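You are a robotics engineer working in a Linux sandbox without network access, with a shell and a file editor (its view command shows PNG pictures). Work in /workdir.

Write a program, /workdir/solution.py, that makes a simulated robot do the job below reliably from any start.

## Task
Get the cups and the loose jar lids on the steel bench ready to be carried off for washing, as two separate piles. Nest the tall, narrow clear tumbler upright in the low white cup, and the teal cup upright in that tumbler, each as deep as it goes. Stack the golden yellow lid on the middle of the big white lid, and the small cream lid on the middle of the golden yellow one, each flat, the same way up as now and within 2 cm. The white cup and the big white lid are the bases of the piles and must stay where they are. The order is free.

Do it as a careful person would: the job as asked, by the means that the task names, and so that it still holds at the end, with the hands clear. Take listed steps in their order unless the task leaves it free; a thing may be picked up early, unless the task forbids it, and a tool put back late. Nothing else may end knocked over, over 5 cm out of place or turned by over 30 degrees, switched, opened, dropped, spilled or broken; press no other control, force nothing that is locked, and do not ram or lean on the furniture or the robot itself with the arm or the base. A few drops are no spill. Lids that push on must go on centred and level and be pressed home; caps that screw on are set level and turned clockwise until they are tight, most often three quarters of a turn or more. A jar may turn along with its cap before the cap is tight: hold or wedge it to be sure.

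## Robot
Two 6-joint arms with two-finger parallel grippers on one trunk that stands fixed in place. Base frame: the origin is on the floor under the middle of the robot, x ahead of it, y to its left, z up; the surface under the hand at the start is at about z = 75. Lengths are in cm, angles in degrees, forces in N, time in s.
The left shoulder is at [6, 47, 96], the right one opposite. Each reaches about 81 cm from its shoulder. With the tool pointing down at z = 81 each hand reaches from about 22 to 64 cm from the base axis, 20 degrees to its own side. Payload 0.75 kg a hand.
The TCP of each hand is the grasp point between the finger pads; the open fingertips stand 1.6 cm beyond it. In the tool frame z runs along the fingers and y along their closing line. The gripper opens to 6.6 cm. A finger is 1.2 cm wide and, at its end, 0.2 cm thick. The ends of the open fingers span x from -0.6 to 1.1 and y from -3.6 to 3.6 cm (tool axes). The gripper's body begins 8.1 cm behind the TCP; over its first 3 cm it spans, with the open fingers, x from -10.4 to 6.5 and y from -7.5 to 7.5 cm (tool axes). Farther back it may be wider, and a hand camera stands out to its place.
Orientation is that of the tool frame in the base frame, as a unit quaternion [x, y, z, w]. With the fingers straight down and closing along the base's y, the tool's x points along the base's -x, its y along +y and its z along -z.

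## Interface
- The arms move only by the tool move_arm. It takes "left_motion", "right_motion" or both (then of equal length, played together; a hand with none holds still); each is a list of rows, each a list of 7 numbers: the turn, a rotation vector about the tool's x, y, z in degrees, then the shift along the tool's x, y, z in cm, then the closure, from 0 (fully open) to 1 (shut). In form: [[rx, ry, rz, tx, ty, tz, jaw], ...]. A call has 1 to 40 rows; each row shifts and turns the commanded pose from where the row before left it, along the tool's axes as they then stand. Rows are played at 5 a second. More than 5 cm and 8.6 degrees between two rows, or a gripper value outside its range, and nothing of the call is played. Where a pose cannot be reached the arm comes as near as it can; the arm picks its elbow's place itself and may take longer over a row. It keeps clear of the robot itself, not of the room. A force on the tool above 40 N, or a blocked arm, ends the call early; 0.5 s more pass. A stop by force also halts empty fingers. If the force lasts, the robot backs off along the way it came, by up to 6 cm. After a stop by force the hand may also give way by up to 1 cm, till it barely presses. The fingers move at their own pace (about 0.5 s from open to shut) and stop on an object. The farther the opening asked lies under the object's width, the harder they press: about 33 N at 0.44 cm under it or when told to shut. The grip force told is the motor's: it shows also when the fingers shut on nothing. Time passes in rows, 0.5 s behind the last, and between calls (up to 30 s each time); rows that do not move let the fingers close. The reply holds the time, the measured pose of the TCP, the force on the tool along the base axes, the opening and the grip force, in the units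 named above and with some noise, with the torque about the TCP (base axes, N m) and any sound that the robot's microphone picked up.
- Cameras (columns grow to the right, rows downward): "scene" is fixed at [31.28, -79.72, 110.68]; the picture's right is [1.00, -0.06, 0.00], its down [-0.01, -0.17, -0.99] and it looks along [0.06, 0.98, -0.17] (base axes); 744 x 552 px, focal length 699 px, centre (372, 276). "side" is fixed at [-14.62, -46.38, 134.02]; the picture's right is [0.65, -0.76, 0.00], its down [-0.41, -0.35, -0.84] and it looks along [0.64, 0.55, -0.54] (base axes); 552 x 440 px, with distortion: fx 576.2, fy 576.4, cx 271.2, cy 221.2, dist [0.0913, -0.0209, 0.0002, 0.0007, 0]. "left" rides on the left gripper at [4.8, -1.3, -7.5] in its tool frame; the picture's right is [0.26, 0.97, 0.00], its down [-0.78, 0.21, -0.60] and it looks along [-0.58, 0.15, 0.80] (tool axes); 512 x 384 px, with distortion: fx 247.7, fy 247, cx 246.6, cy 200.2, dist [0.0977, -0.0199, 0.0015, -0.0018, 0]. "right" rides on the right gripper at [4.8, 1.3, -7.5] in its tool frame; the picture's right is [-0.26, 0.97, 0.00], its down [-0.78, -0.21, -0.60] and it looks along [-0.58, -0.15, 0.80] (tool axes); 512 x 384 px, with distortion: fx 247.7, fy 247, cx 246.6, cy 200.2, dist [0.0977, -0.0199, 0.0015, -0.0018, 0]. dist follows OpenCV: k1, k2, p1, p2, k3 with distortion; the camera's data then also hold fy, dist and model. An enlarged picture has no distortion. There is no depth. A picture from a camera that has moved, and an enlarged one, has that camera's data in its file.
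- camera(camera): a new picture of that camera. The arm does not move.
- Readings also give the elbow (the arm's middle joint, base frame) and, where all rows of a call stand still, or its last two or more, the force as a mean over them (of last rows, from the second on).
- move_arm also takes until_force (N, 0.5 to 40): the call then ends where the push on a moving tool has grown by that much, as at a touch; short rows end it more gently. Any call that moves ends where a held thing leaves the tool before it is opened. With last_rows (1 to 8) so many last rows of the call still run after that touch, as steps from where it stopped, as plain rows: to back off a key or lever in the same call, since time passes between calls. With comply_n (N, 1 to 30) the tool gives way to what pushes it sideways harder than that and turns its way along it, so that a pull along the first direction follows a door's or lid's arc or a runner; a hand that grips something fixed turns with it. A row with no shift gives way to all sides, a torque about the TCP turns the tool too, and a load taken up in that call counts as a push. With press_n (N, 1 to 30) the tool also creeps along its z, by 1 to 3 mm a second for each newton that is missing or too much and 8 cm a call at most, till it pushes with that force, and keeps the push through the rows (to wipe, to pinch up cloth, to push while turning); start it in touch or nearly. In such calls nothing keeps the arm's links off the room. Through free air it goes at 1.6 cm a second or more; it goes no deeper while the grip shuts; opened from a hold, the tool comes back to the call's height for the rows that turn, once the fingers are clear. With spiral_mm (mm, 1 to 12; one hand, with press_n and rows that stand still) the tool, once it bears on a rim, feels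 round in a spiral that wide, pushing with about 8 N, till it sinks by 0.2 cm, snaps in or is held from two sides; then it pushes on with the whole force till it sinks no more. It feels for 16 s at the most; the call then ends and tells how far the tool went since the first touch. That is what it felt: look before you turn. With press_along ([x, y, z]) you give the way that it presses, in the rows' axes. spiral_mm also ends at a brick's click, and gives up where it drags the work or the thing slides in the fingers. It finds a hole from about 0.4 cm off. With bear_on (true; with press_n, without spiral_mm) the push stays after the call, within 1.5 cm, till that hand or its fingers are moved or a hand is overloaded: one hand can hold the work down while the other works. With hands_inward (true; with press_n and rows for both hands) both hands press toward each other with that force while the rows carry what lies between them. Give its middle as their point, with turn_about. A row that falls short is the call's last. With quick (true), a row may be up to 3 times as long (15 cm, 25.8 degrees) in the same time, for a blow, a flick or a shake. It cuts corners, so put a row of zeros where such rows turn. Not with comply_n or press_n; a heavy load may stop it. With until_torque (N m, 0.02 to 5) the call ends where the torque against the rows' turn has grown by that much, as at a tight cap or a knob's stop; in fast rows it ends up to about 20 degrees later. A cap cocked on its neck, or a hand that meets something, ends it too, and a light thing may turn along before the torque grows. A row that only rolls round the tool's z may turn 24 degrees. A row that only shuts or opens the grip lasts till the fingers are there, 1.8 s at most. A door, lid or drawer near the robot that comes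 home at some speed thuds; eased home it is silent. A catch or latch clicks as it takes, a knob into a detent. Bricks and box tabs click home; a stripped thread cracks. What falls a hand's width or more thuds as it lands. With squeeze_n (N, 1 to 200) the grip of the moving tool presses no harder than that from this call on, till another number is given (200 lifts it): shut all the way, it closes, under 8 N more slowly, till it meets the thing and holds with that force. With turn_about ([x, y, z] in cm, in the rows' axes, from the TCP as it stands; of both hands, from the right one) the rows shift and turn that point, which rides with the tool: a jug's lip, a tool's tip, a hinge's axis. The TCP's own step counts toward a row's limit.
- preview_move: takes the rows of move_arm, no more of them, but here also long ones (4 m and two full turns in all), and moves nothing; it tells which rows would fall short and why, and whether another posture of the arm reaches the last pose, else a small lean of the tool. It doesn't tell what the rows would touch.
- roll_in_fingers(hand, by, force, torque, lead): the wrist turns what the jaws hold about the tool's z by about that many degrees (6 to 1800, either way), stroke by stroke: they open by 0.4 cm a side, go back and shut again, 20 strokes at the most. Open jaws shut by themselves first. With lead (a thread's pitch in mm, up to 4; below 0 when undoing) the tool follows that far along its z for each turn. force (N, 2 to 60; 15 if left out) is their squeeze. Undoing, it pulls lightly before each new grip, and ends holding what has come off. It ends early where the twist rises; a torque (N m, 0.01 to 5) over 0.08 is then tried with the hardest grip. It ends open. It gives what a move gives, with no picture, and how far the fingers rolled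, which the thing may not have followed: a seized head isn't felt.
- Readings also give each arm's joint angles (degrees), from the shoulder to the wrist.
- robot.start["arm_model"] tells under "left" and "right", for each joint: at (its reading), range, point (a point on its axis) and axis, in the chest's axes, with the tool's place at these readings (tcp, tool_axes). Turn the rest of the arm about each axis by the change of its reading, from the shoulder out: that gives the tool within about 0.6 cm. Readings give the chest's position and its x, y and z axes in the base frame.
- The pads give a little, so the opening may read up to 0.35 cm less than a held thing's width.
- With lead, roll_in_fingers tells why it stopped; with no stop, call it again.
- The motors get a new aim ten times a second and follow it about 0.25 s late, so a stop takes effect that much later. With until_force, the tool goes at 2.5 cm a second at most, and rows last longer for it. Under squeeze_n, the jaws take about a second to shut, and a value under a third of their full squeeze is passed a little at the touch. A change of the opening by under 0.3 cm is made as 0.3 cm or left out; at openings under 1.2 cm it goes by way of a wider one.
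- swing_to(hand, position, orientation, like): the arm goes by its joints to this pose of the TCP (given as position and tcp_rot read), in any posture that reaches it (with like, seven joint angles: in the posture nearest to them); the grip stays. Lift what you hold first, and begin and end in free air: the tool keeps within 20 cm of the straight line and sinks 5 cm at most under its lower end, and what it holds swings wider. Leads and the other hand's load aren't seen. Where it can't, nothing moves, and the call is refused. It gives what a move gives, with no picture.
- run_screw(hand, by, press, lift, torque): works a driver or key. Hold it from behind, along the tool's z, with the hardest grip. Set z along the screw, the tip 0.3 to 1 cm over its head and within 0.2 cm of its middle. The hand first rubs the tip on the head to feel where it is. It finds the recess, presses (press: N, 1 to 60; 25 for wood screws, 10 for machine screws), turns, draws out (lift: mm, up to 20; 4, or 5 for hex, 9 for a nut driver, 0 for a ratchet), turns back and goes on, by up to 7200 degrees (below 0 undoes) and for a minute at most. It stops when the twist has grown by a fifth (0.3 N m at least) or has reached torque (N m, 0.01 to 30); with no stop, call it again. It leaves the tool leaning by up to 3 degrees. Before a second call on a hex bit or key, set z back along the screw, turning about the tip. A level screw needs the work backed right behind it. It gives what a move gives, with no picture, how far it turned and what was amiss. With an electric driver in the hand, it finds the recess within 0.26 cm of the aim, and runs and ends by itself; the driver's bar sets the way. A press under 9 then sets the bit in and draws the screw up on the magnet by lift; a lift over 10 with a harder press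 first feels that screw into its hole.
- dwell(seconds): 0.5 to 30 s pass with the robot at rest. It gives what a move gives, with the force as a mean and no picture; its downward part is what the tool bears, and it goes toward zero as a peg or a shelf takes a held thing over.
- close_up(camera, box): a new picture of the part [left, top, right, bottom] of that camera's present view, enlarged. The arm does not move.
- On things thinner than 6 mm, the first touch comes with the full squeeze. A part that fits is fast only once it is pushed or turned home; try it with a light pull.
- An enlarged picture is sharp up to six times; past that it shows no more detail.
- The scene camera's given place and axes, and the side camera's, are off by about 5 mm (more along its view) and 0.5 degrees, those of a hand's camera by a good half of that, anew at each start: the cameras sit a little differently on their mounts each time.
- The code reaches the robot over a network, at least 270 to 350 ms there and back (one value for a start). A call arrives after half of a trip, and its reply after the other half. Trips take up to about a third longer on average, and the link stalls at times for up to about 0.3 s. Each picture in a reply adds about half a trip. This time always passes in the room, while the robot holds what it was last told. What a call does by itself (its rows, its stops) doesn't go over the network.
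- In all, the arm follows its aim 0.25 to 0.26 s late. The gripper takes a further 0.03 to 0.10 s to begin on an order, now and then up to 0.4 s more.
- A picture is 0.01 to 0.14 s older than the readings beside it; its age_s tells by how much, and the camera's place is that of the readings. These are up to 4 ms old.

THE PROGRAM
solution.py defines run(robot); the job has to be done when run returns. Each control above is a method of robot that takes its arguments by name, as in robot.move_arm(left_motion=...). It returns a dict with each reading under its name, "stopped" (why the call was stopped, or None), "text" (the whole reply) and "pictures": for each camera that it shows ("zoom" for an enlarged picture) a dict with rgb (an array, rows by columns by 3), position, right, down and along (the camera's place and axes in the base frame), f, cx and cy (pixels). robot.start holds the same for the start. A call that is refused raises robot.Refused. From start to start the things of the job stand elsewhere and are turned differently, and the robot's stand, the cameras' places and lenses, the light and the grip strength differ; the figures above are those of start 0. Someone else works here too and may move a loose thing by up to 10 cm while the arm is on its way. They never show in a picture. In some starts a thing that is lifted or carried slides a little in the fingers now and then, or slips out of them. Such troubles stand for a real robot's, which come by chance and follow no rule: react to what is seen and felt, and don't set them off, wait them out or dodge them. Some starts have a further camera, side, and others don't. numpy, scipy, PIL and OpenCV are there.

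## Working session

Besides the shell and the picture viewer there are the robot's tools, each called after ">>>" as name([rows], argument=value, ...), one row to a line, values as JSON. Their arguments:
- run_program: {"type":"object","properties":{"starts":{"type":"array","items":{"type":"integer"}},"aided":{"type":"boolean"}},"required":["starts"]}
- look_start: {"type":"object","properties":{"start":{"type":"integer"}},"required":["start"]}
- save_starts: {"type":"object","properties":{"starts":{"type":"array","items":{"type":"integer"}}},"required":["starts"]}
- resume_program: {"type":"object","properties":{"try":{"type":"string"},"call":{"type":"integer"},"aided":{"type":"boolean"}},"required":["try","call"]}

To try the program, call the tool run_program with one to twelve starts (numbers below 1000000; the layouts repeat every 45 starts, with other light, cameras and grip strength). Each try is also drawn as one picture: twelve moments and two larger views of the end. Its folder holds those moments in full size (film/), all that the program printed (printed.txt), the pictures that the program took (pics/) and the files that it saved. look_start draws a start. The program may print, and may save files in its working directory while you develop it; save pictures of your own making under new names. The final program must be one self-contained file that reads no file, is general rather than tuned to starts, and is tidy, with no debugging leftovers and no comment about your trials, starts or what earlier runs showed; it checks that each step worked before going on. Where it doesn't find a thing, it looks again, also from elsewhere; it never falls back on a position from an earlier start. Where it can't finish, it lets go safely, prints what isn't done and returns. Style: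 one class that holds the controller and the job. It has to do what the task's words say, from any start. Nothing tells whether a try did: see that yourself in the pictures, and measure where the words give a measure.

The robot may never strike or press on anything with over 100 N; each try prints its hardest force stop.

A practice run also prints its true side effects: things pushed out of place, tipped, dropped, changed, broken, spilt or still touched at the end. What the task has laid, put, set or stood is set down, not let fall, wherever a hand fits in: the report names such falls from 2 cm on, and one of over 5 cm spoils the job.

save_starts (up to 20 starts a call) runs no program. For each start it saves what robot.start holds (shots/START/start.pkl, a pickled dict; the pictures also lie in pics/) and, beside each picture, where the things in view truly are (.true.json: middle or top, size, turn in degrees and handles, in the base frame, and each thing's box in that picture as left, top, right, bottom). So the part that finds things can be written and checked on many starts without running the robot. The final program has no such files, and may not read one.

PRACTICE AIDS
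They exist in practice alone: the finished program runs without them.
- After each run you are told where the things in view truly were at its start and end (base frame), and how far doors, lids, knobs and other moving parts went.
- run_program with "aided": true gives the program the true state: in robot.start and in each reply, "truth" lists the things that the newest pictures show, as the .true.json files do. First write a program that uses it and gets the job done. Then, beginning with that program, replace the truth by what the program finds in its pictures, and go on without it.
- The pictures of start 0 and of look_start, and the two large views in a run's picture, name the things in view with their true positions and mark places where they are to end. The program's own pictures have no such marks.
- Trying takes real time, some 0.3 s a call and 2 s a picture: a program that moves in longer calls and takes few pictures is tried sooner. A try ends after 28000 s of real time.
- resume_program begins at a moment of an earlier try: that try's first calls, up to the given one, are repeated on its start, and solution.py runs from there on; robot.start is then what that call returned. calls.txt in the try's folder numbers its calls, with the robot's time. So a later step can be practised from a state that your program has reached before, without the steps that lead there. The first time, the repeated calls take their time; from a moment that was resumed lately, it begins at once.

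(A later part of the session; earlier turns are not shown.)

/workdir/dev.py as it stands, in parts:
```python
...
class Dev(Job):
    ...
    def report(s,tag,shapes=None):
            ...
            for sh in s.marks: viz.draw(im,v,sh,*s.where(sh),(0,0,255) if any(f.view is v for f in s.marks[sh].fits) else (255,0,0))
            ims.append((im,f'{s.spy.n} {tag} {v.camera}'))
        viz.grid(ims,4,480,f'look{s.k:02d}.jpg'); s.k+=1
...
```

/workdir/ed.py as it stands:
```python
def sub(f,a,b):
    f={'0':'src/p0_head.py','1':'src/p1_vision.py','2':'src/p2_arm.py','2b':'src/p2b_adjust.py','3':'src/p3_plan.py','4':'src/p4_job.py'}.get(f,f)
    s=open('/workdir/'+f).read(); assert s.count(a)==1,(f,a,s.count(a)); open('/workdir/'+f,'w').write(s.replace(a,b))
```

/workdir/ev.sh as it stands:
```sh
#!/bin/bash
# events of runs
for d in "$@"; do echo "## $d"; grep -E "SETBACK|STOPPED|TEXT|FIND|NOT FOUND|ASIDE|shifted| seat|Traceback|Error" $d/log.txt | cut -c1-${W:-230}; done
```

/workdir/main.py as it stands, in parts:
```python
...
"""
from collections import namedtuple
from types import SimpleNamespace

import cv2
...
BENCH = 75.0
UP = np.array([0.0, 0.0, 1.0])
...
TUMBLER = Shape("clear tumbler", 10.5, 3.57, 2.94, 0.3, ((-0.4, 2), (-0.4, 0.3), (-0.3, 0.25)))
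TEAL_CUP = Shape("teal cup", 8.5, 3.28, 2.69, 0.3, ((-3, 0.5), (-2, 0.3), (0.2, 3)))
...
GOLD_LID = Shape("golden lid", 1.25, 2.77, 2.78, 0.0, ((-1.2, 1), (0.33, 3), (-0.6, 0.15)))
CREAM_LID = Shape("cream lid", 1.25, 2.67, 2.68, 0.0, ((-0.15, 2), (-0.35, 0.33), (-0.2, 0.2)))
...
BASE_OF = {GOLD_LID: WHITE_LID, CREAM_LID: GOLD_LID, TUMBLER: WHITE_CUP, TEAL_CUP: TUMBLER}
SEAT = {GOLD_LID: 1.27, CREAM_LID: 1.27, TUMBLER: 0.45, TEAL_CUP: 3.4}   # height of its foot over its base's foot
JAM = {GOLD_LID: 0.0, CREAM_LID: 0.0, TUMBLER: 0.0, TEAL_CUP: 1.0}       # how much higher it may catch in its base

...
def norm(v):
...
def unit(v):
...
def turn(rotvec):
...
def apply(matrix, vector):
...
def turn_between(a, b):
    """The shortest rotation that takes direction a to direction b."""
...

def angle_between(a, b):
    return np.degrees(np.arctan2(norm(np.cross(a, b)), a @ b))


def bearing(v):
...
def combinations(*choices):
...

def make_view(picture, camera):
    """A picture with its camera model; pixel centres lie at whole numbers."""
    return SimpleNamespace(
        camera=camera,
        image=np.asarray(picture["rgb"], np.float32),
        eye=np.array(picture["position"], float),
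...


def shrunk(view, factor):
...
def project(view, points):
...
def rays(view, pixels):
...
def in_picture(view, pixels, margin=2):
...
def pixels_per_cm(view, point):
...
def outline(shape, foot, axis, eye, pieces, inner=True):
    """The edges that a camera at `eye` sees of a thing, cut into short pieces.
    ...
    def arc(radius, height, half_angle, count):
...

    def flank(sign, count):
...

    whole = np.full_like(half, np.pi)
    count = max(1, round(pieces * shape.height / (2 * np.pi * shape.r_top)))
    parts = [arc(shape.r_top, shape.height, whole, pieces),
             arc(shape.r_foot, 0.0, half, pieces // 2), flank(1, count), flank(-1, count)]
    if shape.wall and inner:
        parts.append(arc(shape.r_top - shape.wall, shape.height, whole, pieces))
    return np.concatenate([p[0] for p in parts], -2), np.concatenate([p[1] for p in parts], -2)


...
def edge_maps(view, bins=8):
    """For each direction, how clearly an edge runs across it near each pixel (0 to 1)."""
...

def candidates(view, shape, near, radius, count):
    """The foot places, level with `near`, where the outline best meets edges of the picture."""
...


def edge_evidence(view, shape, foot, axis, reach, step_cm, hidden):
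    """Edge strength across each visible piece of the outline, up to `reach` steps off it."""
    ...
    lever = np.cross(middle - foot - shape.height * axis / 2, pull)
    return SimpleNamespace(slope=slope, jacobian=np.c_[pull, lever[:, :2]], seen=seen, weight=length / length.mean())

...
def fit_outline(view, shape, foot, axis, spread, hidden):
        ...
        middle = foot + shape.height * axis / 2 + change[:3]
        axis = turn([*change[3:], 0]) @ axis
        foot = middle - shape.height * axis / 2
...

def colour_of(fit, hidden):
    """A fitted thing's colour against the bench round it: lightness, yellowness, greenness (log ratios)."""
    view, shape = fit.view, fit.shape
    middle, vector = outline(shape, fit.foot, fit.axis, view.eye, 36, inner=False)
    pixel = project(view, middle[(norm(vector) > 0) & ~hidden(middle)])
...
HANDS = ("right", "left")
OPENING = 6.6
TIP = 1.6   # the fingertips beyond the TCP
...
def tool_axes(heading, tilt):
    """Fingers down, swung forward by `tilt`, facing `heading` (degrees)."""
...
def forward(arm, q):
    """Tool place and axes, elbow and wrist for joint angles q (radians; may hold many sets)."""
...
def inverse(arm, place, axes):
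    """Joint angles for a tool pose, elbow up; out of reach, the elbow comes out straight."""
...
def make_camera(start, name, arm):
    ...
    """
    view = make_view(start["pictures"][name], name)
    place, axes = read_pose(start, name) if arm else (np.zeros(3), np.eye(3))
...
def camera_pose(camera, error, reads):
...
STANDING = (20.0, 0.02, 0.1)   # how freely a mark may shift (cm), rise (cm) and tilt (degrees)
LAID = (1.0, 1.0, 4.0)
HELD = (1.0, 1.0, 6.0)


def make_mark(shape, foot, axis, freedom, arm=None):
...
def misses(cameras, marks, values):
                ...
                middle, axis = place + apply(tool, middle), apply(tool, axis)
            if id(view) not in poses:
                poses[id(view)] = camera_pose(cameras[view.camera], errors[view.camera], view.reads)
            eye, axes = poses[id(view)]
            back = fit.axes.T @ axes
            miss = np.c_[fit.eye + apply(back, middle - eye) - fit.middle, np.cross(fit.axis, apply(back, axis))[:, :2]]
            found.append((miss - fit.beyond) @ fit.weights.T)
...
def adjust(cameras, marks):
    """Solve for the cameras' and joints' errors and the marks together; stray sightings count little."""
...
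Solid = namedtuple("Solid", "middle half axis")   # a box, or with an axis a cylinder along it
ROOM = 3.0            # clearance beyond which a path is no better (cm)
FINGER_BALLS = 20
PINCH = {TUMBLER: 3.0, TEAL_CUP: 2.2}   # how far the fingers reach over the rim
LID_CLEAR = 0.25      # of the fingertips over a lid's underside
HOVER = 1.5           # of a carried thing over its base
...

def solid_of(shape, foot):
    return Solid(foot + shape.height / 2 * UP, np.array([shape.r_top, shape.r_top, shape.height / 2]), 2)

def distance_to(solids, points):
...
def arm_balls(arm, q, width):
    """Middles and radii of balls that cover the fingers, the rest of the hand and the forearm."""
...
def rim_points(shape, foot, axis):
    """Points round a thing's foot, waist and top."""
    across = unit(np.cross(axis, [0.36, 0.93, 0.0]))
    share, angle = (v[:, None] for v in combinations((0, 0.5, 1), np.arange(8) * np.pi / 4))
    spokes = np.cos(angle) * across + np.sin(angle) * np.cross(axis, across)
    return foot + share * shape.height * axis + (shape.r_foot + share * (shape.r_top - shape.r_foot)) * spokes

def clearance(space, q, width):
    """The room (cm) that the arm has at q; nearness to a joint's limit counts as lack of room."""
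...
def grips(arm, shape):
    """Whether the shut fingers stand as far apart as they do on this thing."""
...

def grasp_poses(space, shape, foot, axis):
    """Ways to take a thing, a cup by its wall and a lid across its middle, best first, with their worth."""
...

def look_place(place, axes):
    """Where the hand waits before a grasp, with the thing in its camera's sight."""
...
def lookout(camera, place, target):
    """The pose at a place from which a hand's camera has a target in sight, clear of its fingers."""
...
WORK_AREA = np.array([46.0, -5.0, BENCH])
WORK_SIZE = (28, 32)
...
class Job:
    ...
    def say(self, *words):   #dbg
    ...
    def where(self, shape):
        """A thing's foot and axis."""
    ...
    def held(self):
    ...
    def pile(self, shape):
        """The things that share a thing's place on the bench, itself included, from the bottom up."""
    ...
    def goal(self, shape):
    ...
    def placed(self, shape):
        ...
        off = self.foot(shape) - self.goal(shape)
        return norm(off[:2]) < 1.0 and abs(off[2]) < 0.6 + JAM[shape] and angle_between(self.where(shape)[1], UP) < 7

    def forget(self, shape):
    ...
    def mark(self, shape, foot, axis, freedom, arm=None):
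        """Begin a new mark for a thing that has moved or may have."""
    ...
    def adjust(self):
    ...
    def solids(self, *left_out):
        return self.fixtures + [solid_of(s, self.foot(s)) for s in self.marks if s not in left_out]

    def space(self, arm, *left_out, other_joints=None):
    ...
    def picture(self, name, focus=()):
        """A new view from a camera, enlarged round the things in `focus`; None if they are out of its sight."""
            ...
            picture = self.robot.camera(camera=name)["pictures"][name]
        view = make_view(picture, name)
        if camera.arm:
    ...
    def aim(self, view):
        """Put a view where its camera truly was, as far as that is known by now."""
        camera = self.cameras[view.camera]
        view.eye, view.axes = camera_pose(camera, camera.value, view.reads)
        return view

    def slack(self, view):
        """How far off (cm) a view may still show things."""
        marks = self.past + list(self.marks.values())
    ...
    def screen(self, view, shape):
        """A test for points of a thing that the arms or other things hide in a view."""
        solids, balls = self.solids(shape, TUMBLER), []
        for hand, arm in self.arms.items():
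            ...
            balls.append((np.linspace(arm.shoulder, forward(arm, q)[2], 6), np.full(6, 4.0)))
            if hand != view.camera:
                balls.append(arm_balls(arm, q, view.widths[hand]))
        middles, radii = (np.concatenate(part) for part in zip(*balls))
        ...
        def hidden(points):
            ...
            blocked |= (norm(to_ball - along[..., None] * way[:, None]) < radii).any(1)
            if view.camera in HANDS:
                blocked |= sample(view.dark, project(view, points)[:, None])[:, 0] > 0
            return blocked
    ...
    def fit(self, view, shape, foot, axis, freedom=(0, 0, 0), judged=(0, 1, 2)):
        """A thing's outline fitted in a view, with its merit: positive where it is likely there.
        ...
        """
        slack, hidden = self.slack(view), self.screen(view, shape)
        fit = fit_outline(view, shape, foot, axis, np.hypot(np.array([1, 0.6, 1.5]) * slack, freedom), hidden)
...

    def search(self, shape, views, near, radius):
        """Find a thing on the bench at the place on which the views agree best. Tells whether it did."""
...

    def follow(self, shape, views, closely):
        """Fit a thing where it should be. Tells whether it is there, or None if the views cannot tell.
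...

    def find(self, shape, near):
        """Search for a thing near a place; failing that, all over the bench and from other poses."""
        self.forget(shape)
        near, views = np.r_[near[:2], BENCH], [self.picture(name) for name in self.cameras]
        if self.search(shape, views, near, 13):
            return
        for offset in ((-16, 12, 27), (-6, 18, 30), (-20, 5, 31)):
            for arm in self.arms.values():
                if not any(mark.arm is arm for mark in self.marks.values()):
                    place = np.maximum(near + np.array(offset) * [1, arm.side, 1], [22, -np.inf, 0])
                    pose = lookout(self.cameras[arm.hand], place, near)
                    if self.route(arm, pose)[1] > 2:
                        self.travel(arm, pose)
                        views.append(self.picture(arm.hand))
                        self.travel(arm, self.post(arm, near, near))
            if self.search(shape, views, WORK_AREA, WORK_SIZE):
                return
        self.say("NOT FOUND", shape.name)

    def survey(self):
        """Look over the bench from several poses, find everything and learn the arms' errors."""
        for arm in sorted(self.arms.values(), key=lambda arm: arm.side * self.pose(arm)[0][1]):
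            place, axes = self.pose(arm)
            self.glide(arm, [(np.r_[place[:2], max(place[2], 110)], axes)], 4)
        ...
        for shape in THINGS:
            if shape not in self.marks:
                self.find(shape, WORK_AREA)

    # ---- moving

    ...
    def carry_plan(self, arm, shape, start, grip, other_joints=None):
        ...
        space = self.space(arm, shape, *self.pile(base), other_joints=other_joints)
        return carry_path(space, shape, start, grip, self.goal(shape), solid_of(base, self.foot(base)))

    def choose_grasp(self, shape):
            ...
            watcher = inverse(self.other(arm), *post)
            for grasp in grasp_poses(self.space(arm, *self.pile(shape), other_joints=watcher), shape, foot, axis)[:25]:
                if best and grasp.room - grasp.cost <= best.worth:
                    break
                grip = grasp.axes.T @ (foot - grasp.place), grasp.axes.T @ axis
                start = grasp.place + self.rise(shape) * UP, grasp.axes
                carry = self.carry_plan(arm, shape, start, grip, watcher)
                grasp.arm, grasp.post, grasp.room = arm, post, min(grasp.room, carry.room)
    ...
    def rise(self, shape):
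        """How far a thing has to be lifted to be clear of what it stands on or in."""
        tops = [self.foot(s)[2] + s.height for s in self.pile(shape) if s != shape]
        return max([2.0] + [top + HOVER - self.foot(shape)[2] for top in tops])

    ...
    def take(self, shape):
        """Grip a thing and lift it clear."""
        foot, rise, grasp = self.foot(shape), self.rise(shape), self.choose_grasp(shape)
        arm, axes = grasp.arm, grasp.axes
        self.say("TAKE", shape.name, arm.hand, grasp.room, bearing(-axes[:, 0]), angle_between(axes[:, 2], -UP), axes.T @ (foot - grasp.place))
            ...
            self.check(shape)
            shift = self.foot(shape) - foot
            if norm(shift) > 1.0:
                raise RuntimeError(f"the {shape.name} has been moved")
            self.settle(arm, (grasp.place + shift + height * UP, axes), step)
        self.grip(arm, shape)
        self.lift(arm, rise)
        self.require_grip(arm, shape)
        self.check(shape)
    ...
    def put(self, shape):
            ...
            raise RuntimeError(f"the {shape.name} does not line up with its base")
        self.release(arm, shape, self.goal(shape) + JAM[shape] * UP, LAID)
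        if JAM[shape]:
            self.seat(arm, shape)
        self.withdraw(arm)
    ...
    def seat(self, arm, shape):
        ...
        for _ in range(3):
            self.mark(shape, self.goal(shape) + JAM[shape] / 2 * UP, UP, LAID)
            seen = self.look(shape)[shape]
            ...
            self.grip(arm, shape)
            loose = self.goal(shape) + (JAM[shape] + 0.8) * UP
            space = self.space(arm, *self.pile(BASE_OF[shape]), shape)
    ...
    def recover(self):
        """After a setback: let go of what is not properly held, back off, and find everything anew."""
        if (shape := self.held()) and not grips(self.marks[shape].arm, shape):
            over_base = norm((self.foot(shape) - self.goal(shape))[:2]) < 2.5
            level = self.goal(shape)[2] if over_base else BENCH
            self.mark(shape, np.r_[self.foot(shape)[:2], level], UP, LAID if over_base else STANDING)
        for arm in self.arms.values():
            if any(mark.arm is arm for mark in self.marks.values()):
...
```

```bash
cd /workdir; W=170 ./ev.sh runs/011*; echo; tail -12 runs/011_start28/log.txt | cut -c1-200; cat runs/011_start28/printed.txt | tail -5; tail -4 runs/011_start28/calls.txt; ls -la --time-style=full-iso runs/011_start28/log.txt runs/011_start28/look00.jpg runs/011_start28/film.png runs/011_start29/look00.jpg runs/011_start29/film.png runs/011_start27/film.png; free -m
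```

```text
## runs/011_start18
147   257  seat -0.09
## runs/011_start19
148   276  seat -0.06
## runs/011_start20
148   252  seat 1.12
156   265  seat 1.12
164   281  seat 1.13
## runs/011_start21
148   273  seat -0.07
## runs/011_start22
 98   180 SETBACK the clear tumbler is not seen where it should be
109   189 FIND clear tumbler [ 35.06 -17.81  75.  ] {'name': 'tooth glass', 'centre': [35.5, -17.9, 80.3], 'size': [7.2, 6.8, 10.5], 'yaw': 179.0, 'tilt': 0, 'foot_top_z'
174   303  seat 1.02
182   318  seat -0.11
## runs/011_start23
147   258  seat 1.14
155   273  seat -0.12
## runs/011_start24
149   263  seat -0.05
## runs/011_start25
148   259  seat -0.11
## runs/011_start26
151   258  seat -0.11
## runs/011_start27
 97   178 SETBACK the clear tumbler is not seen where it should be
108   187 FIND clear tumbler [ 40.62 -21.9   75.  ] {'name': 'tooth glass', 'centre': [40.5, -22.3, 80.3], 'size': [7.2, 6.8, 10.5], 'yaw': 134.0, 'tilt': 0, 'foot_top_z'
176   301  seat -0.12
## runs/011_start28
## runs/011_start29
155   262  seat -0.02

139   220   follow cream lid scene:0.78/0.66 side:0.81/1.00
139   220   follow white cup scene:0.51/1.00 side:0.54/1.00
139   220   follow clear tumbler scene:0.65/0.92 right:0.66/0.63 left:0.69/0.50
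139   220  == look clear t err[-0.45  0.06 -0.01] tilt 2.3/2 z76.5 yaw 68.0 rel36 3 w0.35 grip[ 0.65 -3.49  8.92]
139   220   there {}
139   220 PUT clear tumbler 3.00 0.00
140   229   drive right 24 [ 0.02 -0.15 -0.05] [0.03 0.   0.24] [-1.2, -1.4, -5.1] 0.35
144   229   follow teal cup scene:0.64/1.00 side:0.75/0.55
144   229   follow white lid scene:0.71/0.36 right:0.60/0.72 side:0.75/1.00
144   229   follow cream lid scene:0.76/0.66 right:0.80/0.35 side:0.78/1.00
144   229   follow white cup scene:0.51/1.00 right:0.50/1.00! left:0.72/0.83 side:0.62/0.75
144   229   follow clear tumbler scene:0.63/0.83 right:0.73/0.68 left:0.81/0.53
141 228.9 s close_up
142 229.4 s close_up
143 229.9 s close_up
144 230.4 s close_up
-rw-r--r-- 1 agent agent 1290606 1970-01-01 00:00:00.000000000 +0000 runs/011_start27/film.png
-rw-r--r-- 1 agent agent 1374010 1970-01-01 00:00:00.000000000 +0000 runs/011_start28/film.png
-rw-r--r-- 1 agent agent   13421 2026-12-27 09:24:15.747493326 +0000 runs/011_start28/log.txt
-rw-r--r-- 1 agent agent  487442 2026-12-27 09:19:01.195507452 +0000 runs/011_start28/look00.jpg
-rw-r--r-- 1 agent agent 1315966 1970-01-01 00:00:00.000000000 +0000 runs/011_start29/film.png
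-rw-r--r-- 1 agent agent  533344 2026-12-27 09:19:59.571504830 +0000 runs/011_start29/look00.jpg
               total        used        free      shared  buff/cache   available
Mem:            3984         362        3368          13         479        3622
Swap:              0           0           0
```

```bash
cd /workdir && sed -n '/TAKE teal/,$p' runs/011_start20/log.txt | grep -v "follow\|there" | cut -c1-230 | sed -n '12,60p'
```

```text
132   230   drive right 7 [ 0.02 -0.02 -0.05] [0.01 0.05 0.17] [11.6, 10.4, 0.2] 0.22
136   230  == look teal cu err[-0.1  -0.42  0.01] tilt 1.2/2 z76.8 yaw -130.0 rel36 2 w0.22 grip[1.35 2.68 7.63]
136   230 PUT teal cup 3.00 0.00
137   240   drive right 24 [-0.04  0.15 -0.05] [0.   0.06 0.18] [4.0, 6.6, 0.3] 0.20
141   240  == look teal cu err[-0.24 -0.15 -0.03] tilt 2.4/2 z87.1 yaw -130.0 rel36 2 w0.2 grip[1.12 2.5  7.81] | clear t err[-0.23 -0.22 -0.03] tilt 0.0/0 z75.4 yaw 104.0
141   240  off [0.25 0.   0.51]
142   246   drive right 5 [-0.   -0.03  0.04] [0.02 0.01 0.2 ] [-2.2, -2.7, -3.5] 0.20
143   250   drive right 15 [0.02 0.01 0.16] [0.02 0.02 0.19] [-0.2, -1.3, -1.2] 0.20
144   252  grip right 0.71 1.90 0.00 [-1.0, -2.2, -2.2]
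148   252  == look teal cu err[-0.26 -0.19 -0.01] tilt 0.8/0 z79.9 yaw -131.0
148   252  seat 1.12
149   258  grip right 1.00 0.20 25.90 [1.5, 3.7, 1.3]
150   262   drive right 14 [-0.12 -0.09 -0.28] [0.02 0.02 0.19] [-1.0, -0.7, -3.5] 0.20
151   264   drive right 4 [0.06 0.04 0.11] [0.02 0.02 0.19] [-0.7, 0.3, -0.2] 0.20
152   265  grip right 0.71 1.90 0.00 [-1.8, -2.5, -1.7]
156   265  == look teal cu err[-0.33 -0.16 -0.01] tilt 0.8/0 z79.9 yaw -149.0
156   265  seat 1.12
157   274  grip right 1.00 0.20 25.70 [-0.7, 0.1, -0.4]
158   277   drive right 14 [-0.1   0.04 -0.17] [0.02 0.02 0.19] [3.7, 4.7, -1.8] 0.19
159   279   drive right 5 [0.02 0.09 0.19] [0.02 0.02 0.19] [-0.3, -4.1, -0.9] 0.19
160   281  grip right 0.71 1.90 0.00 [0.1, 1.1, -0.3]
164   281  == look teal cu err[-0.3  -0.12  0.01] tilt 0.7/0 z79.9 yaw -166.0
164   281  seat 1.13
165   287  grip right 1.00 0.19 25.90 [0.1, -0.6, 0.3]
166   290   drive right 14 [-0.16 -0.05 -0.2 ] [0.02 0.02 0.19] [-5.0, -3.5, -5.4] 0.19
167   293   drive right 5 [0.02 0.11 0.2 ] [0.02 0.02 0.19] [-0.8, -2.6, -1.5] 0.19
168   294  grip right 0.71 1.90 0.00 [-0.1, 0.9, -0.6]
169   297   drive right 8 [-0.12 -0.07 -0.15] [0.02 0.02 0.19] [-2.9, -4.6, -4.6] 1.90
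170   300   drive right 8 [-0.01  0.08 -0.06] [0.05 0.04 0.23] [-0.3, 1.2, -2.1] 6.59
174   300  == look teal cu err[-0.36 -0.12  0.07] tilt 0.6/1 z79.9 yaw 175.0
174   300  travel right [ 28. -34. 107.] 6.00
176   317   drive right 53 [ 0.09 -0.01  0.14] [0.06 0.02 0.25] [3.9, 1.1, 4.9] 6.59
176   317  travel left [ 28.   25.4 107. ] 6.00
177   320   drive left 8 [-0.07  0.1  -0.14] [-0.    0.06  0.  ] [-2.8, 3.4, -2.5] 6.59
181   320  == look cream l err[-0.03 -0.37  0.02] tilt 0.4/0 z77.6 yaw 75.0 | teal cu err[-0.34 -0.16  0.04] tilt 0.6/1 z79.9 yaw 175.0
181   320 cpu 105.62
181   320 scene [0. 0. 0. 0. 0. 0.] [ 0.75 -0.79 -0.16] [ 0.18 -0.19  0.25]
181   320 right [-1.06 -0.03 -0.32  0.92  2.87 -0.23] [ 0.23  0.09 -0.33] [0.09 0.08 0.01]
181   320 left [-1.28  0.05 -0.12  1.65 -1.27  0.65] [ 0.36  0.03 -0.1 ] [0.16 0.18 0.01]
181   320 side [0. 0. 0. 0. 0. 0.] [1.15 0.38 0.14] [0.18 0.21 0.77]
```

```bash
cd /workdir && python3 t_stats.py $(ls runs | grep ^011 | grep -v start28) 2>&1 | grep -v "p50" | cut -c1-170; grep -n "\.view\b\|view\.reads\|view=view" src/*.py dev.py | cut -c1-170
```

```text
slide 011_start20 teal cu [1.35 2.68 7.63] [-0.23 -0.18  0.18] w 0.2 tilt 2.4/2 err -0.24 -0.15 -0.03
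slide 011_start23 teal cu [2.91 2.52 7.69] [-0.29  0.05  0.08] w 0.21 tilt 1.6/2 err -0.25  0.39 -0.1 
slide 011_start27 clear t [0.37 3.22 8.89] [ 0.3  -0.18  0.01] w 0.24 tilt 2.8/3 err -0.01  0.37  0.03
0.36 011_start27  77   147   follow golden lid scene:0.62/0.80 right:0.56/0.78 left:0.72/0.69 side:0.48/0.68!
0.36 011_start21 136   250   follow teal cup scene:0.79/0.48 right:0.82/0.46
0.40 011_start20  75   140   follow cream lid scene:0.84/0.42! right:0.80/0.66 left:0.74/0.83 side:0.82/0.25!
0.42 011_start29 142   238   follow teal cup scene:0.78/0.62 right:0.86/0.67! left:0.79/0.83
0.43 011_start19  31    82   follow golden lid scene:0.70/0.52! right:0.78/0.55 left:0.74/1.00
0.44 011_start24  76   148   follow golden lid scene:0.70/0.77 right:0.64/0.76 left:0.41/0.62! side:0.77/0.46
0.46 011_start23 140   246   follow clear tumbler scene:0.76/0.54 left:0.70/0.53 side:0.67/0.53
0.48 011_start20  43    92   follow golden lid scene:0.75/0.48! right:0.71/0.52 left:0.75/0.82 side:0.72/0.48
src/p1_vision.py:237:    return SimpleNamespace(shape=shape, view=view, foot=foot, middle=middle, axis=axis, beyond=beyond,
src/p1_vision.py:244:    view, shape = fit.view, fit.shape
src/p2b_adjust.py:23:            view, axis = fit.view, unit(value[:, 3:])
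src/p2b_adjust.py:26:                place, tool = forward(mark.arm, view.reads[mark.arm.hand] + errors[mark.arm.hand][:, :6])[:2]
src/p2b_adjust.py:29:                poses[id(view)] = camera_pose(cameras[view.camera], errors[view.camera], view.reads)
src/p4_job.py:118:        view.reads = {hand: arm.read for hand, arm in self.arms.items()}
src/p4_job.py:125:        view.eye, view.axes = camera_pose(camera, camera.value, view.reads)
src/p4_job.py:131:        count = sum(fit.view.camera == view.camera for mark in marks for fit in mark.fits)
src/p4_job.py:138:            q = view.reads[hand] + self.cameras[hand].value[:6]
src/p4_job.py:188:                reach = 2 * (self.slack(view) + self.slack(lead.view))
src/p4_job.py:190:                         if fit.view is view and norm(np.cross(unit(fit.middle - view.eye), middle - view.eye)) < reach]
src/p4_job.py:214:        self.stats += [(shape.name, f.view.camera, f.support, f.seen, f.colour, f.telling, bool(mark.arm), closely) for f in fits]   #dbg
src/p4_job.py:215:        self.say("  follow", shape.name, *[f"{f.view.camera}:{f.support:.2f}/{f.seen:.2f}{'' if f.good else '!'}" for f in fits])
dev.py:35:            for sh in s.marks: viz.draw(im,v,sh,*s.where(sh),(0,0,255) if any(f.view is v for f in s.marks[sh].fits) else (255,0,0))
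```

```bash
cd /workdir && cp -r src src_v2 && python3 - <<'E'
from ed import sub
sub('0','''SEAT = {GOLD_LID: 1.27, CREAM_LID: 1.27, TUMBLER: 0.45, TEAL_CUP: 3.4}   # height of its foot over its base's foot
JAM = {GOLD_LID: 0.0, CREAM_LID: 0.0, TUMBLER: 0.0, TEAL_CUP: 1.0}       # how much higher it may catch in its base''',
'''SEAT = {GOLD_LID: 1.27, CREAM_LID: 1.27, TUMBLER: 0.4, TEAL_CUP: 3.32}   # height of its foot over its base's foot

# How far over its seat a thing is let go. The teal cup would wedge in the tumbler if it were pressed in.
LET_GO = {GOLD_LID: 0.1, CREAM_LID: 0.1, TUMBLER: 0.15, TEAL_CUP: 1.4}''')
sub('0','''def angle_between(a, b):''','''def square_to(axis):
    """Two directions square to an axis and to each other; x and y for the vertical."""
    return turn_between(UP, axis).T[:2]


def angle_between(a, b):''')
# ---- vision for any axis
sub('1','''        camera=camera,
        image=''','''        image=''')
sub('1','''def make_view(picture, camera):''','''def make_view(picture):''')
sub('2','make_view(start["pictures"][name], name)','make_view(start["pictures"][name])')
sub('1','''    whole = np.full_like(half, np.pi)
    count =''','''    mouth = np.pi * (above > shape.height)
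    count =''')
sub('1','''    parts = [arc(shape.r_top, shape.height, whole, pieces),
             arc(shape.r_foot, 0.0, half, pieces // 2), flank(1, count), flank(-1, count)]
    if shape.wall and inner:
        parts.append(arc(shape.r_top - shape.wall, shape.height, whole, pieces))''','''    parts = [arc(shape.r_top, shape.height, np.maximum(half, mouth), pieces), flank(1, count), flank(-1, count),
             arc(shape.r_foot, 0.0, np.maximum(half, np.pi * (above < 0)), pieces // 2)]
    if shape.wall and inner:
        parts.append(arc(shape.r_top - shape.wall, shape.height, mouth, pieces))''')
s=open('src/p1_vision.py').read()
a=s.index('def candidates('); b=s.index('def edge_evidence(')
s=s[:a]+'''def lying_axes(shape):
    """The directions that a cup's axis can have when it lies on its side."""
    heading, taper = np.radians(np.arange(0, 360, 10)), (shape.r_top - shape.r_foot) / shape.height
    return unit(np.c_[np.cos(heading), np.sin(heading), taper + 0 * heading])


def candidates(view, shape, near, radius, axes):
    """The feet and axes, resting level with `near`, at which the outline best meets edges of the picture."""
    view = shrunk(view, (8.0 if len(axes) == 1 else 4.0) / pixels_per_cm(view, near + shape.height * axes[0]))
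    maps = edge_maps(view)
    bins, rows, columns = maps.shape
    sight = rays(view, np.mgrid[-9:columns + 9:1.6, -9:rows + 9:1.6].reshape(2, -1).T)
    top = near[2] + shape.r_foot * norm(axes[0][:2]) + shape.height * axes[0][2]
    reach = (top - view.eye[2]) / np.minimum(sight[:, 2], -1e-3)
    tops = view.eye + reach[:, None] * sight
    tops = tops[(reach > 0) & (np.abs(tops - near)[:, :2] < radius).all(1)]
    feet = tops - shape.height * np.array(axes)[:, None]
    scores = np.zeros(feet.shape[:2])
    for i, first in product(range(len(axes)), range(0, len(tops), 2000)):
        middle, vector = outline(shape, feet[i, first:first + 2000], axes[i], view.eye, 24, inner=False)
        pixel = project(view, middle)
        run = project(view, middle + 0.1 * vector) - pixel
        weight = norm(run)
        direction = np.round(np.arctan2(run[..., 0], -run[..., 1]) * bins / np.pi).astype(int) % bins
        index = np.clip(np.round(pixel).astype(int), 0, [columns - 1, rows - 1])
        value = np.where(in_picture(view, pixel), maps[direction, index[..., 1], index[..., 0]], 0.15)
        scores[i, first:first + 2000] = (value * weight).sum(1) / weight.sum(1)
    found = []
    while len(found) < (5 if len(axes) == 1 else 10) and scores.any():
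        i, j = np.unravel_index(scores.argmax(), scores.shape)
        found.append((feet[i, j], axes[i]))
        scores[norm(feet - feet[i, j]) < (1.2 if len(axes) == 1 else 2.5)] = 0
    return found


'''+s[b:]
open('src/p1_vision.py','w').write(s)
sub('0','from collections import namedtuple\n','from collections import namedtuple\nfrom itertools import product\n')
sub('1','np.c_[pull, lever[:, :2]], seen=seen, weight=length / length.mean())','np.c_[pull, lever @ square_to(axis).T], seen=seen,\n                           weight=length / length.mean())')
sub('1','axis = turn([*change[3:], 0]) @ axis','axis = turn(change[3:] @ square_to(axis)) @ axis')
sub('1','''    return SimpleNamespace(shape=shape, view=view, foot=foot, middle=middle, axis=axis, beyond=beyond,
                           eye=view.eye, axes=view.axes, weights=np.linalg.cholesky(np.linalg.inv(scatter)).T,
                           support=merits.max(), seen=edges.seen)''','''    return SimpleNamespace(foot=foot, middle=middle, axis=axis, swings=np.cross(square_to(axis), axis), beyond=beyond,
                           shot=view.shot, eye=view.eye, axes=view.axes, support=merits.max(), seen=edges.seen,
                           weights=np.linalg.cholesky(np.linalg.inv(scatter)).T)''')
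sub('1','''def colour_of(fit, hidden):
    """A fitted thing's colour against the bench round it: lightness, yellowness, greenness (log ratios)."""
    view, shape = fit.view, fit.shape
''','''def colour_of(view, shape, fit, hidden):
    """A fitted thing's colour against the bench round it: lightness, yellowness, greenness (log ratios)."""
''')
sub('2b','''            view, axis = fit.view, unit(value[:, 3:])''','''            shot, axis = fit.shot, unit(value[:, 3:])''')
sub('2b','forward(mark.arm, view.reads[','forward(mark.arm, shot.reads[')
sub('2b','''            if id(view) not in poses:
                poses[id(view)] = camera_pose(cameras[view.camera], errors[view.camera], view.reads)
            eye, axes = poses[id(view)]''','''            if id(shot) not in poses:
                poses[id(shot)] = camera_pose(cameras[shot.camera], errors[shot.camera], shot.reads)
            eye, axes = poses[id(shot)]''')
sub('2b','np.cross(fit.axis, apply(back, axis))[:, :2]]','apply(back, axis) @ fit.swings.T]')
sub('2b','''HELD = (1.0, 1.0, 6.0)
''','''HELD = (1.0, 1.0, 6.0)
FALLEN = (1.0, 1.0, 10.0)
''')
# ---- planning
sub('3','''def solid_of(shape, foot):
    return Solid(foot + shape.height / 2 * UP, np.array([shape.r_top, shape.r_top, shape.height / 2]), 2)''','''def solid_of(shape, foot, axis):
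    """An upright cylinder that holds a thing."""
    half, lean = shape.height / 2, norm(axis[:2])
    radius = np.hypot(shape.r_top, half * lean)
    return Solid(foot + half * axis, np.array([radius, radius, half * axis[2] + shape.r_top * lean]), 2)''')
sub('3','''    across = unit(np.cross(axis, [0.36, 0.93, 0.0]))
    share, angle = (v[:, None] for v in combinations((0, 0.5, 1), np.arange(8) * np.pi / 4))
    spokes = np.cos(angle) * across + np.sin(angle) * np.cross(axis, across)
''','''    share, angle = (v[:, None] for v in combinations((0, 0.5, 1), np.arange(8) * np.pi / 4))
    spokes = np.c_[np.cos(angle), np.sin(angle)] @ square_to(axis)
''')
s=open('src/p3_plan.py').read()
a=s.index('def grasp_poses('); b=s.index('def look_place(')
s=s[:a]+'''def grasp_poses(space, shape, foot, axis, rise):
    """Ways to take a thing, lift it by `rise` and turn it upright; the best come first.

    A cup is pinched by its wall, a lid is gripped across its middle.
    """
    arm, lying = space.arm, axis[2] < 0.7
    swerve, tilt, side = combinations(np.arange(-180, 180, 7.5) if lying else np.arange(-90, 91, 15.0),
                                      np.arange(-60, 61, 5.0) if lying else np.arange(0, 51, 5.0),
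                                      (-1, 1) if shape.wall else 0)
    heading, slope = bearing(foot - arm.shoulder) + swerve, np.radians(tilt)[:, None]
    level, righted = tool_axes(heading, 0 * tilt), tool_axes(heading, tilt)
    if shape.wall:
        tip = ((shape.height - PINCH[shape] * np.cos(slope)) * UP + side[:, None] * (shape.r_top - 0.3) * level[..., 1]
               - 0.6 * PINCH[shape] * np.sin(slope) * level[..., 0])
    else:
        tip = (LID_CLEAR + 0.6 * np.sin(slope)) * UP - 0.3 * np.tan(slope) * level[..., 0]
    own = turn_between(UP, axis)
    place, axes = foot + (tip - TIP * righted[..., 2]) @ own.T, own @ righted
    poses = [(place, axes), (place + 3 * axis, axes), (look_place(place, axes), axes)]
    poses += [(place + rise * UP, turn_between(UP, unit(share * axis + (1 - share) * UP)) @ righted)
              for share in (np.linspace(0, 1, 5) if lying else [0])]
    room = np.min([clearance(space, inverse(arm, *pose), OPENING) for pose in poses], 0)
    room = np.where(np.abs(axes[:, 2, 1]) < 0.2, np.minimum(room, ROOM), -ROOM)   # the fingers close level
    cost = 0.03 * np.abs(tilt) + 0.004 * np.abs(swerve)
    return [SimpleNamespace(place=place[i], axes=axes[i], lifted=(place[i] + rise * UP, righted[i]),
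                            room=room[i], cost=cost[i]) for i in np.argsort(cost - room)[:25]]


'''+s[b:]
open('src/p3_plan.py','w').write(s)
sub('3','TEAL_CUP: 2.2}','TEAL_CUP: 2.3}')
# ---- job
sub('4','[solid_of(s, self.foot(s)) for s','[solid_of(s, *self.where(s)) for s')
sub('4','solid_of(base, self.foot(base))','solid_of(base, *self.where(base))')
sub('4','abs(off[2]) < 0.6 + JAM[shape] and','abs(off[2]) < 0.5 + LET_GO[shape] and')
sub('4','view = make_view(picture, name)','view = make_view(picture)')
sub('4','''        view.reads = {hand: arm.read for hand, arm in self.arms.items()}
        view.widths = {hand: arm.width for hand, arm in self.arms.items()}
''','''        view.shot = SimpleNamespace(camera=name, reads={hand: arm.read for hand, arm in self.arms.items()},
                                    widths={hand: arm.width for hand, arm in self.arms.items()})
''')
sub('4','''        camera = self.cameras[view.camera]
        view.eye, view.axes = camera_pose(camera, camera.value, view.reads)''','''        camera = self.cameras[view.shot.camera]
        view.eye, view.axes = camera_pose(camera, camera.value, view.shot.reads)''')
sub('4','''    def slack(self, view):
        """How far off (cm) a view may still show things."""''','''    def slack(self, camera):
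        """How far off (cm) a camera may still show things."""''')
sub('4','''sum(fit.view.camera == view.camera for mark in marks for fit in mark.fits)
        return 0.35 + (2.0 if view.camera in HANDS''','''sum(fit.shot.camera == camera for mark in marks for fit in mark.fits)
        return 0.35 + (2.0 if camera in HANDS''')
sub('4','solids, balls = self.solids(shape, TUMBLER), []','solids, shot, balls = self.solids(shape, TUMBLER), view.shot, []')
sub('4','q = view.reads[hand]','q = shot.reads[hand]')
sub('4','''            if hand != view.camera:
                balls.append(arm_balls(arm, q, view.widths[hand]))''','''            if hand != shot.camera:
                balls.append(arm_balls(arm, q, shot.widths[hand]))''')
sub('4','            if view.camera in HANDS:\n                blocked','            if shot.camera in HANDS:\n                blocked')
sub('4','slack, hidden = self.slack(view), self','slack, hidden = self.slack(view.shot.camera), self')
sub('4','colour_of(fit, hidden)','colour_of(view, shape, fit, hidden)')
s=open('src/p4_job.py').read()
s=s.replace('f.view.camera','f.shot.camera')
a=s.index('    def search('); b=s.index('    def follow(')
s=s[:a]+'''    def search(self, shape, views, near, radius, freedom=STANDING, axes=(UP,)):
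        """Find a thing at the place on which the views agree best. Tells whether it did."""
        standing, fits = freedom is STANDING, []
        give = (0, 0, 0) if standing else freedom
        on_base = [(self.goal(shape), UP)] if not standing and BASE_OF.get(shape) in self.marks else []
        for view in views:
            guesses = candidates(self.aim(view), shape, near, radius, axes) + on_base
            fits += [self.fit(view, shape, foot, axis, give) for foot, axis in guesses]
        fits = sorted((fit for fit in fits if fit and fit.good), key=lambda fit: -fit.merit)
        others, tried, best = self.solids(shape, self.held()), [], SimpleNamespace(merit=0.3, fits=[])
        for lead in fits[:16]:
            middle, axis = lead.middle, lead.axis
            if standing:
                sight, axis = middle - lead.eye, UP
                middle = lead.eye + sight * (BENCH + shape.height / 2 - lead.eye[2]) / sight[2]
            foot = middle - shape.height / 2 * axis
            taken = standing and distance_to(others, foot + 0.5 * UP) < shape.r_foot - 1.5
            if taken or any(norm(foot - place) < 1 for place in tried):
                continue
            tried.append(foot)
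            group = []
            for view in views:
                reach = 2 * (self.slack(view.shot.camera) + self.slack(lead.shot.camera))
                close = [fit for fit in fits if fit.shot is view.shot and angle_between(fit.axis, axis) < 12
                         and norm(np.cross(unit(fit.middle - view.eye), middle - view.eye)) < reach]
                group.append(close[0] if close else self.fit(view, shape, foot, axis, np.divide(give, 2)))
            merit = sum(fit.merit for fit in group if fit)
            group = [fit for fit in group if fit and fit.good]
            self.say("  hypothesis", shape.name, foot, axis, merit, len(group))
            if merit > best.merit and len(group) >= 2:
                best = SimpleNamespace(merit=merit, fits=group, foot=foot, axis=axis)
        if best.fits:
            self.mark(shape, best.foot, best.axis, freedom)
            self.marks[shape].fits = best.fits
            self.adjust()
        return bool(best.fits)

'''+s[b:]
a=s.index('    def find('); b=s.index('    def survey(')
s=s[:a]+'''    def find(self, shape, near):
        """Search for a thing that may have fallen: near a place, all over the bench, then from other poses."""
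        def anywhere(views):
            return (self.search(shape, views, WORK_AREA, WORK_SIZE, FALLEN)
                    or shape in PINCH and self.search(shape, views, WORK_AREA, WORK_SIZE, FALLEN, lying_axes(shape)))

        self.forget(shape)
        near, views = np.r_[near[:2], BENCH], [self.picture(name) for name in self.cameras]
        if self.search(shape, views, near, 13, FALLEN) or anywhere(views):
            return
        for offset in ((-16, 12, 27), (-6, 18, 30), (-20, 5, 31)):
            for arm in self.arms.values():
                place = np.maximum(near + np.array(offset) * [1, arm.side, 1], [22, -np.inf, 0])
                pose = lookout(self.cameras[arm.hand], place, near)
                if not arm.closure and self.route(arm, pose)[1] > 2:
                    self.travel(arm, pose)
                    views.append(self.picture(arm.hand))
                    self.travel(arm, self.post(arm, near, near))
            if anywhere(views[-6:]):
                return
        self.say("NOT FOUND", shape.name)

'''+s[b:]
open('src/p4_job.py','w').write(s)
sub('4','''            for grasp in grasp_poses(self.space(arm, *self.pile(shape), other_joints=watcher), shape, foot, axis)[:25]:
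''','''            space = self.space(arm, *self.pile(shape), other_joints=watcher)
            for grasp in grasp_poses(space, shape, foot, axis, self.rise(shape)):
''')
sub('4','''                start = grasp.place + self.rise(shape) * UP, grasp.axes
                carry = self.carry_plan(arm, shape, start, grip, watcher)''','''                carry = self.carry_plan(arm, shape, grasp.lifted, grip, watcher)''')
sub('4','''        """How far a thing has to be lifted to be clear of what it stands on or in."""
        tops = [self.foot(s)[2] + s.height for s in self.pile(shape) if s != shape]
        return max([2.0] + [top + HOVER - self.foot(shape)[2] for top in tops])''','''        """How far a thing has to be lifted to be clear of what it stands on or in, and to be turned upright."""
        foot, axis = self.where(shape)
        tops = [self.foot(s)[2] + s.height for s in self.pile(shape) if s != shape]
        return max([2.0, (shape.height - 1.5) * (1 - axis[2])] + [top + HOVER - foot[2] for top in tops])''')
sub('4','''        foot, rise, grasp = self.foot(shape), self.rise(shape), self.choose_grasp(shape)
''','''        (foot, axis), rise, grasp = self.where(shape), self.rise(shape), self.choose_grasp(shape)
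''')
sub('4','''            shift = self.foot(shape) - foot
            if norm(shift) > 1.0:
                raise RuntimeError(f"the {shape.name} has been moved")
            self.settle(arm, (grasp.place + shift + height * UP, axes), step)
        self.grip(arm, shape)
        self.lift(arm, rise)
''','''            shift = self.foot(shape) - foot + shape.height * (self.where(shape)[1] - axis)
            if norm(shift) > 1.0:
                raise RuntimeError(f"the {shape.name} has been moved")
            self.settle(arm, (grasp.place + shift + height * axis, axes), step)
        self.grip(arm, shape)
        self.lift(arm, rise)
        if angle_between(axis, UP) > 8:
            self.glide(arm, [(self.pose(arm)[0], grasp.lifted[1])], 1.5)
''')
sub('4','''self.goal(shape) + JAM[shape] * UP, LAID)
        if JAM[shape]:
''','''self.goal(shape) + LET_GO[shape] * UP, LAID)
        if shape == TEAL_CUP:
''')
sub('4','self.goal(shape) + JAM[shape] / 2 * UP','self.goal(shape) + LET_GO[shape] / 2 * UP')
sub('4','(JAM[shape] + 0.8)','(LET_GO[shape] + 0.8)')
sub('4','self.goal(shape) + JAM[shape] * UP, LAID)\n\n','self.goal(shape) + LET_GO[shape] * UP, LAID)\n\n')
sub('4','''        if (shape := self.held()) and not grips(self.marks[shape].arm, shape):
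            over_base = norm((self.foot(shape) - self.goal(shape))[:2]) < 2.5
            level = self.goal(shape)[2] if over_base else BENCH
            self.mark(shape, np.r_[self.foot(shape)[:2], level], UP, LAID if over_base else STANDING)
''','''        last_seen = {shape: self.foot(shape) for shape in self.marks}
        if (shape := self.held()) and not grips(self.marks[shape].arm, shape):
            self.forget(shape)
''')
sub('4','''            if shape not in self.marks:
                self.find(shape, WORK_AREA)
            elif there.get(shape) is False and not self.marks[shape].arm and self.pile(shape)[-1] == shape:
                self.find(shape, self.foot(shape))''','''            if shape not in self.marks or (there.get(shape) is False and shape != self.held()
                                           and self.pile(shape)[-1] == shape):
                self.find(shape, last_seen.get(shape, WORK_AREA))''')
sub('dev.py','any(f.view is v for','any(f.shot is v.shot for')
sub('dev.py',"{tag} {v.camera}'","{tag} {v.shot.camera}'")
E
python3 build.py && python3 -c "import main" && grep -n "JAM\|view\.camera" main.py
```

```text
(no output)
```

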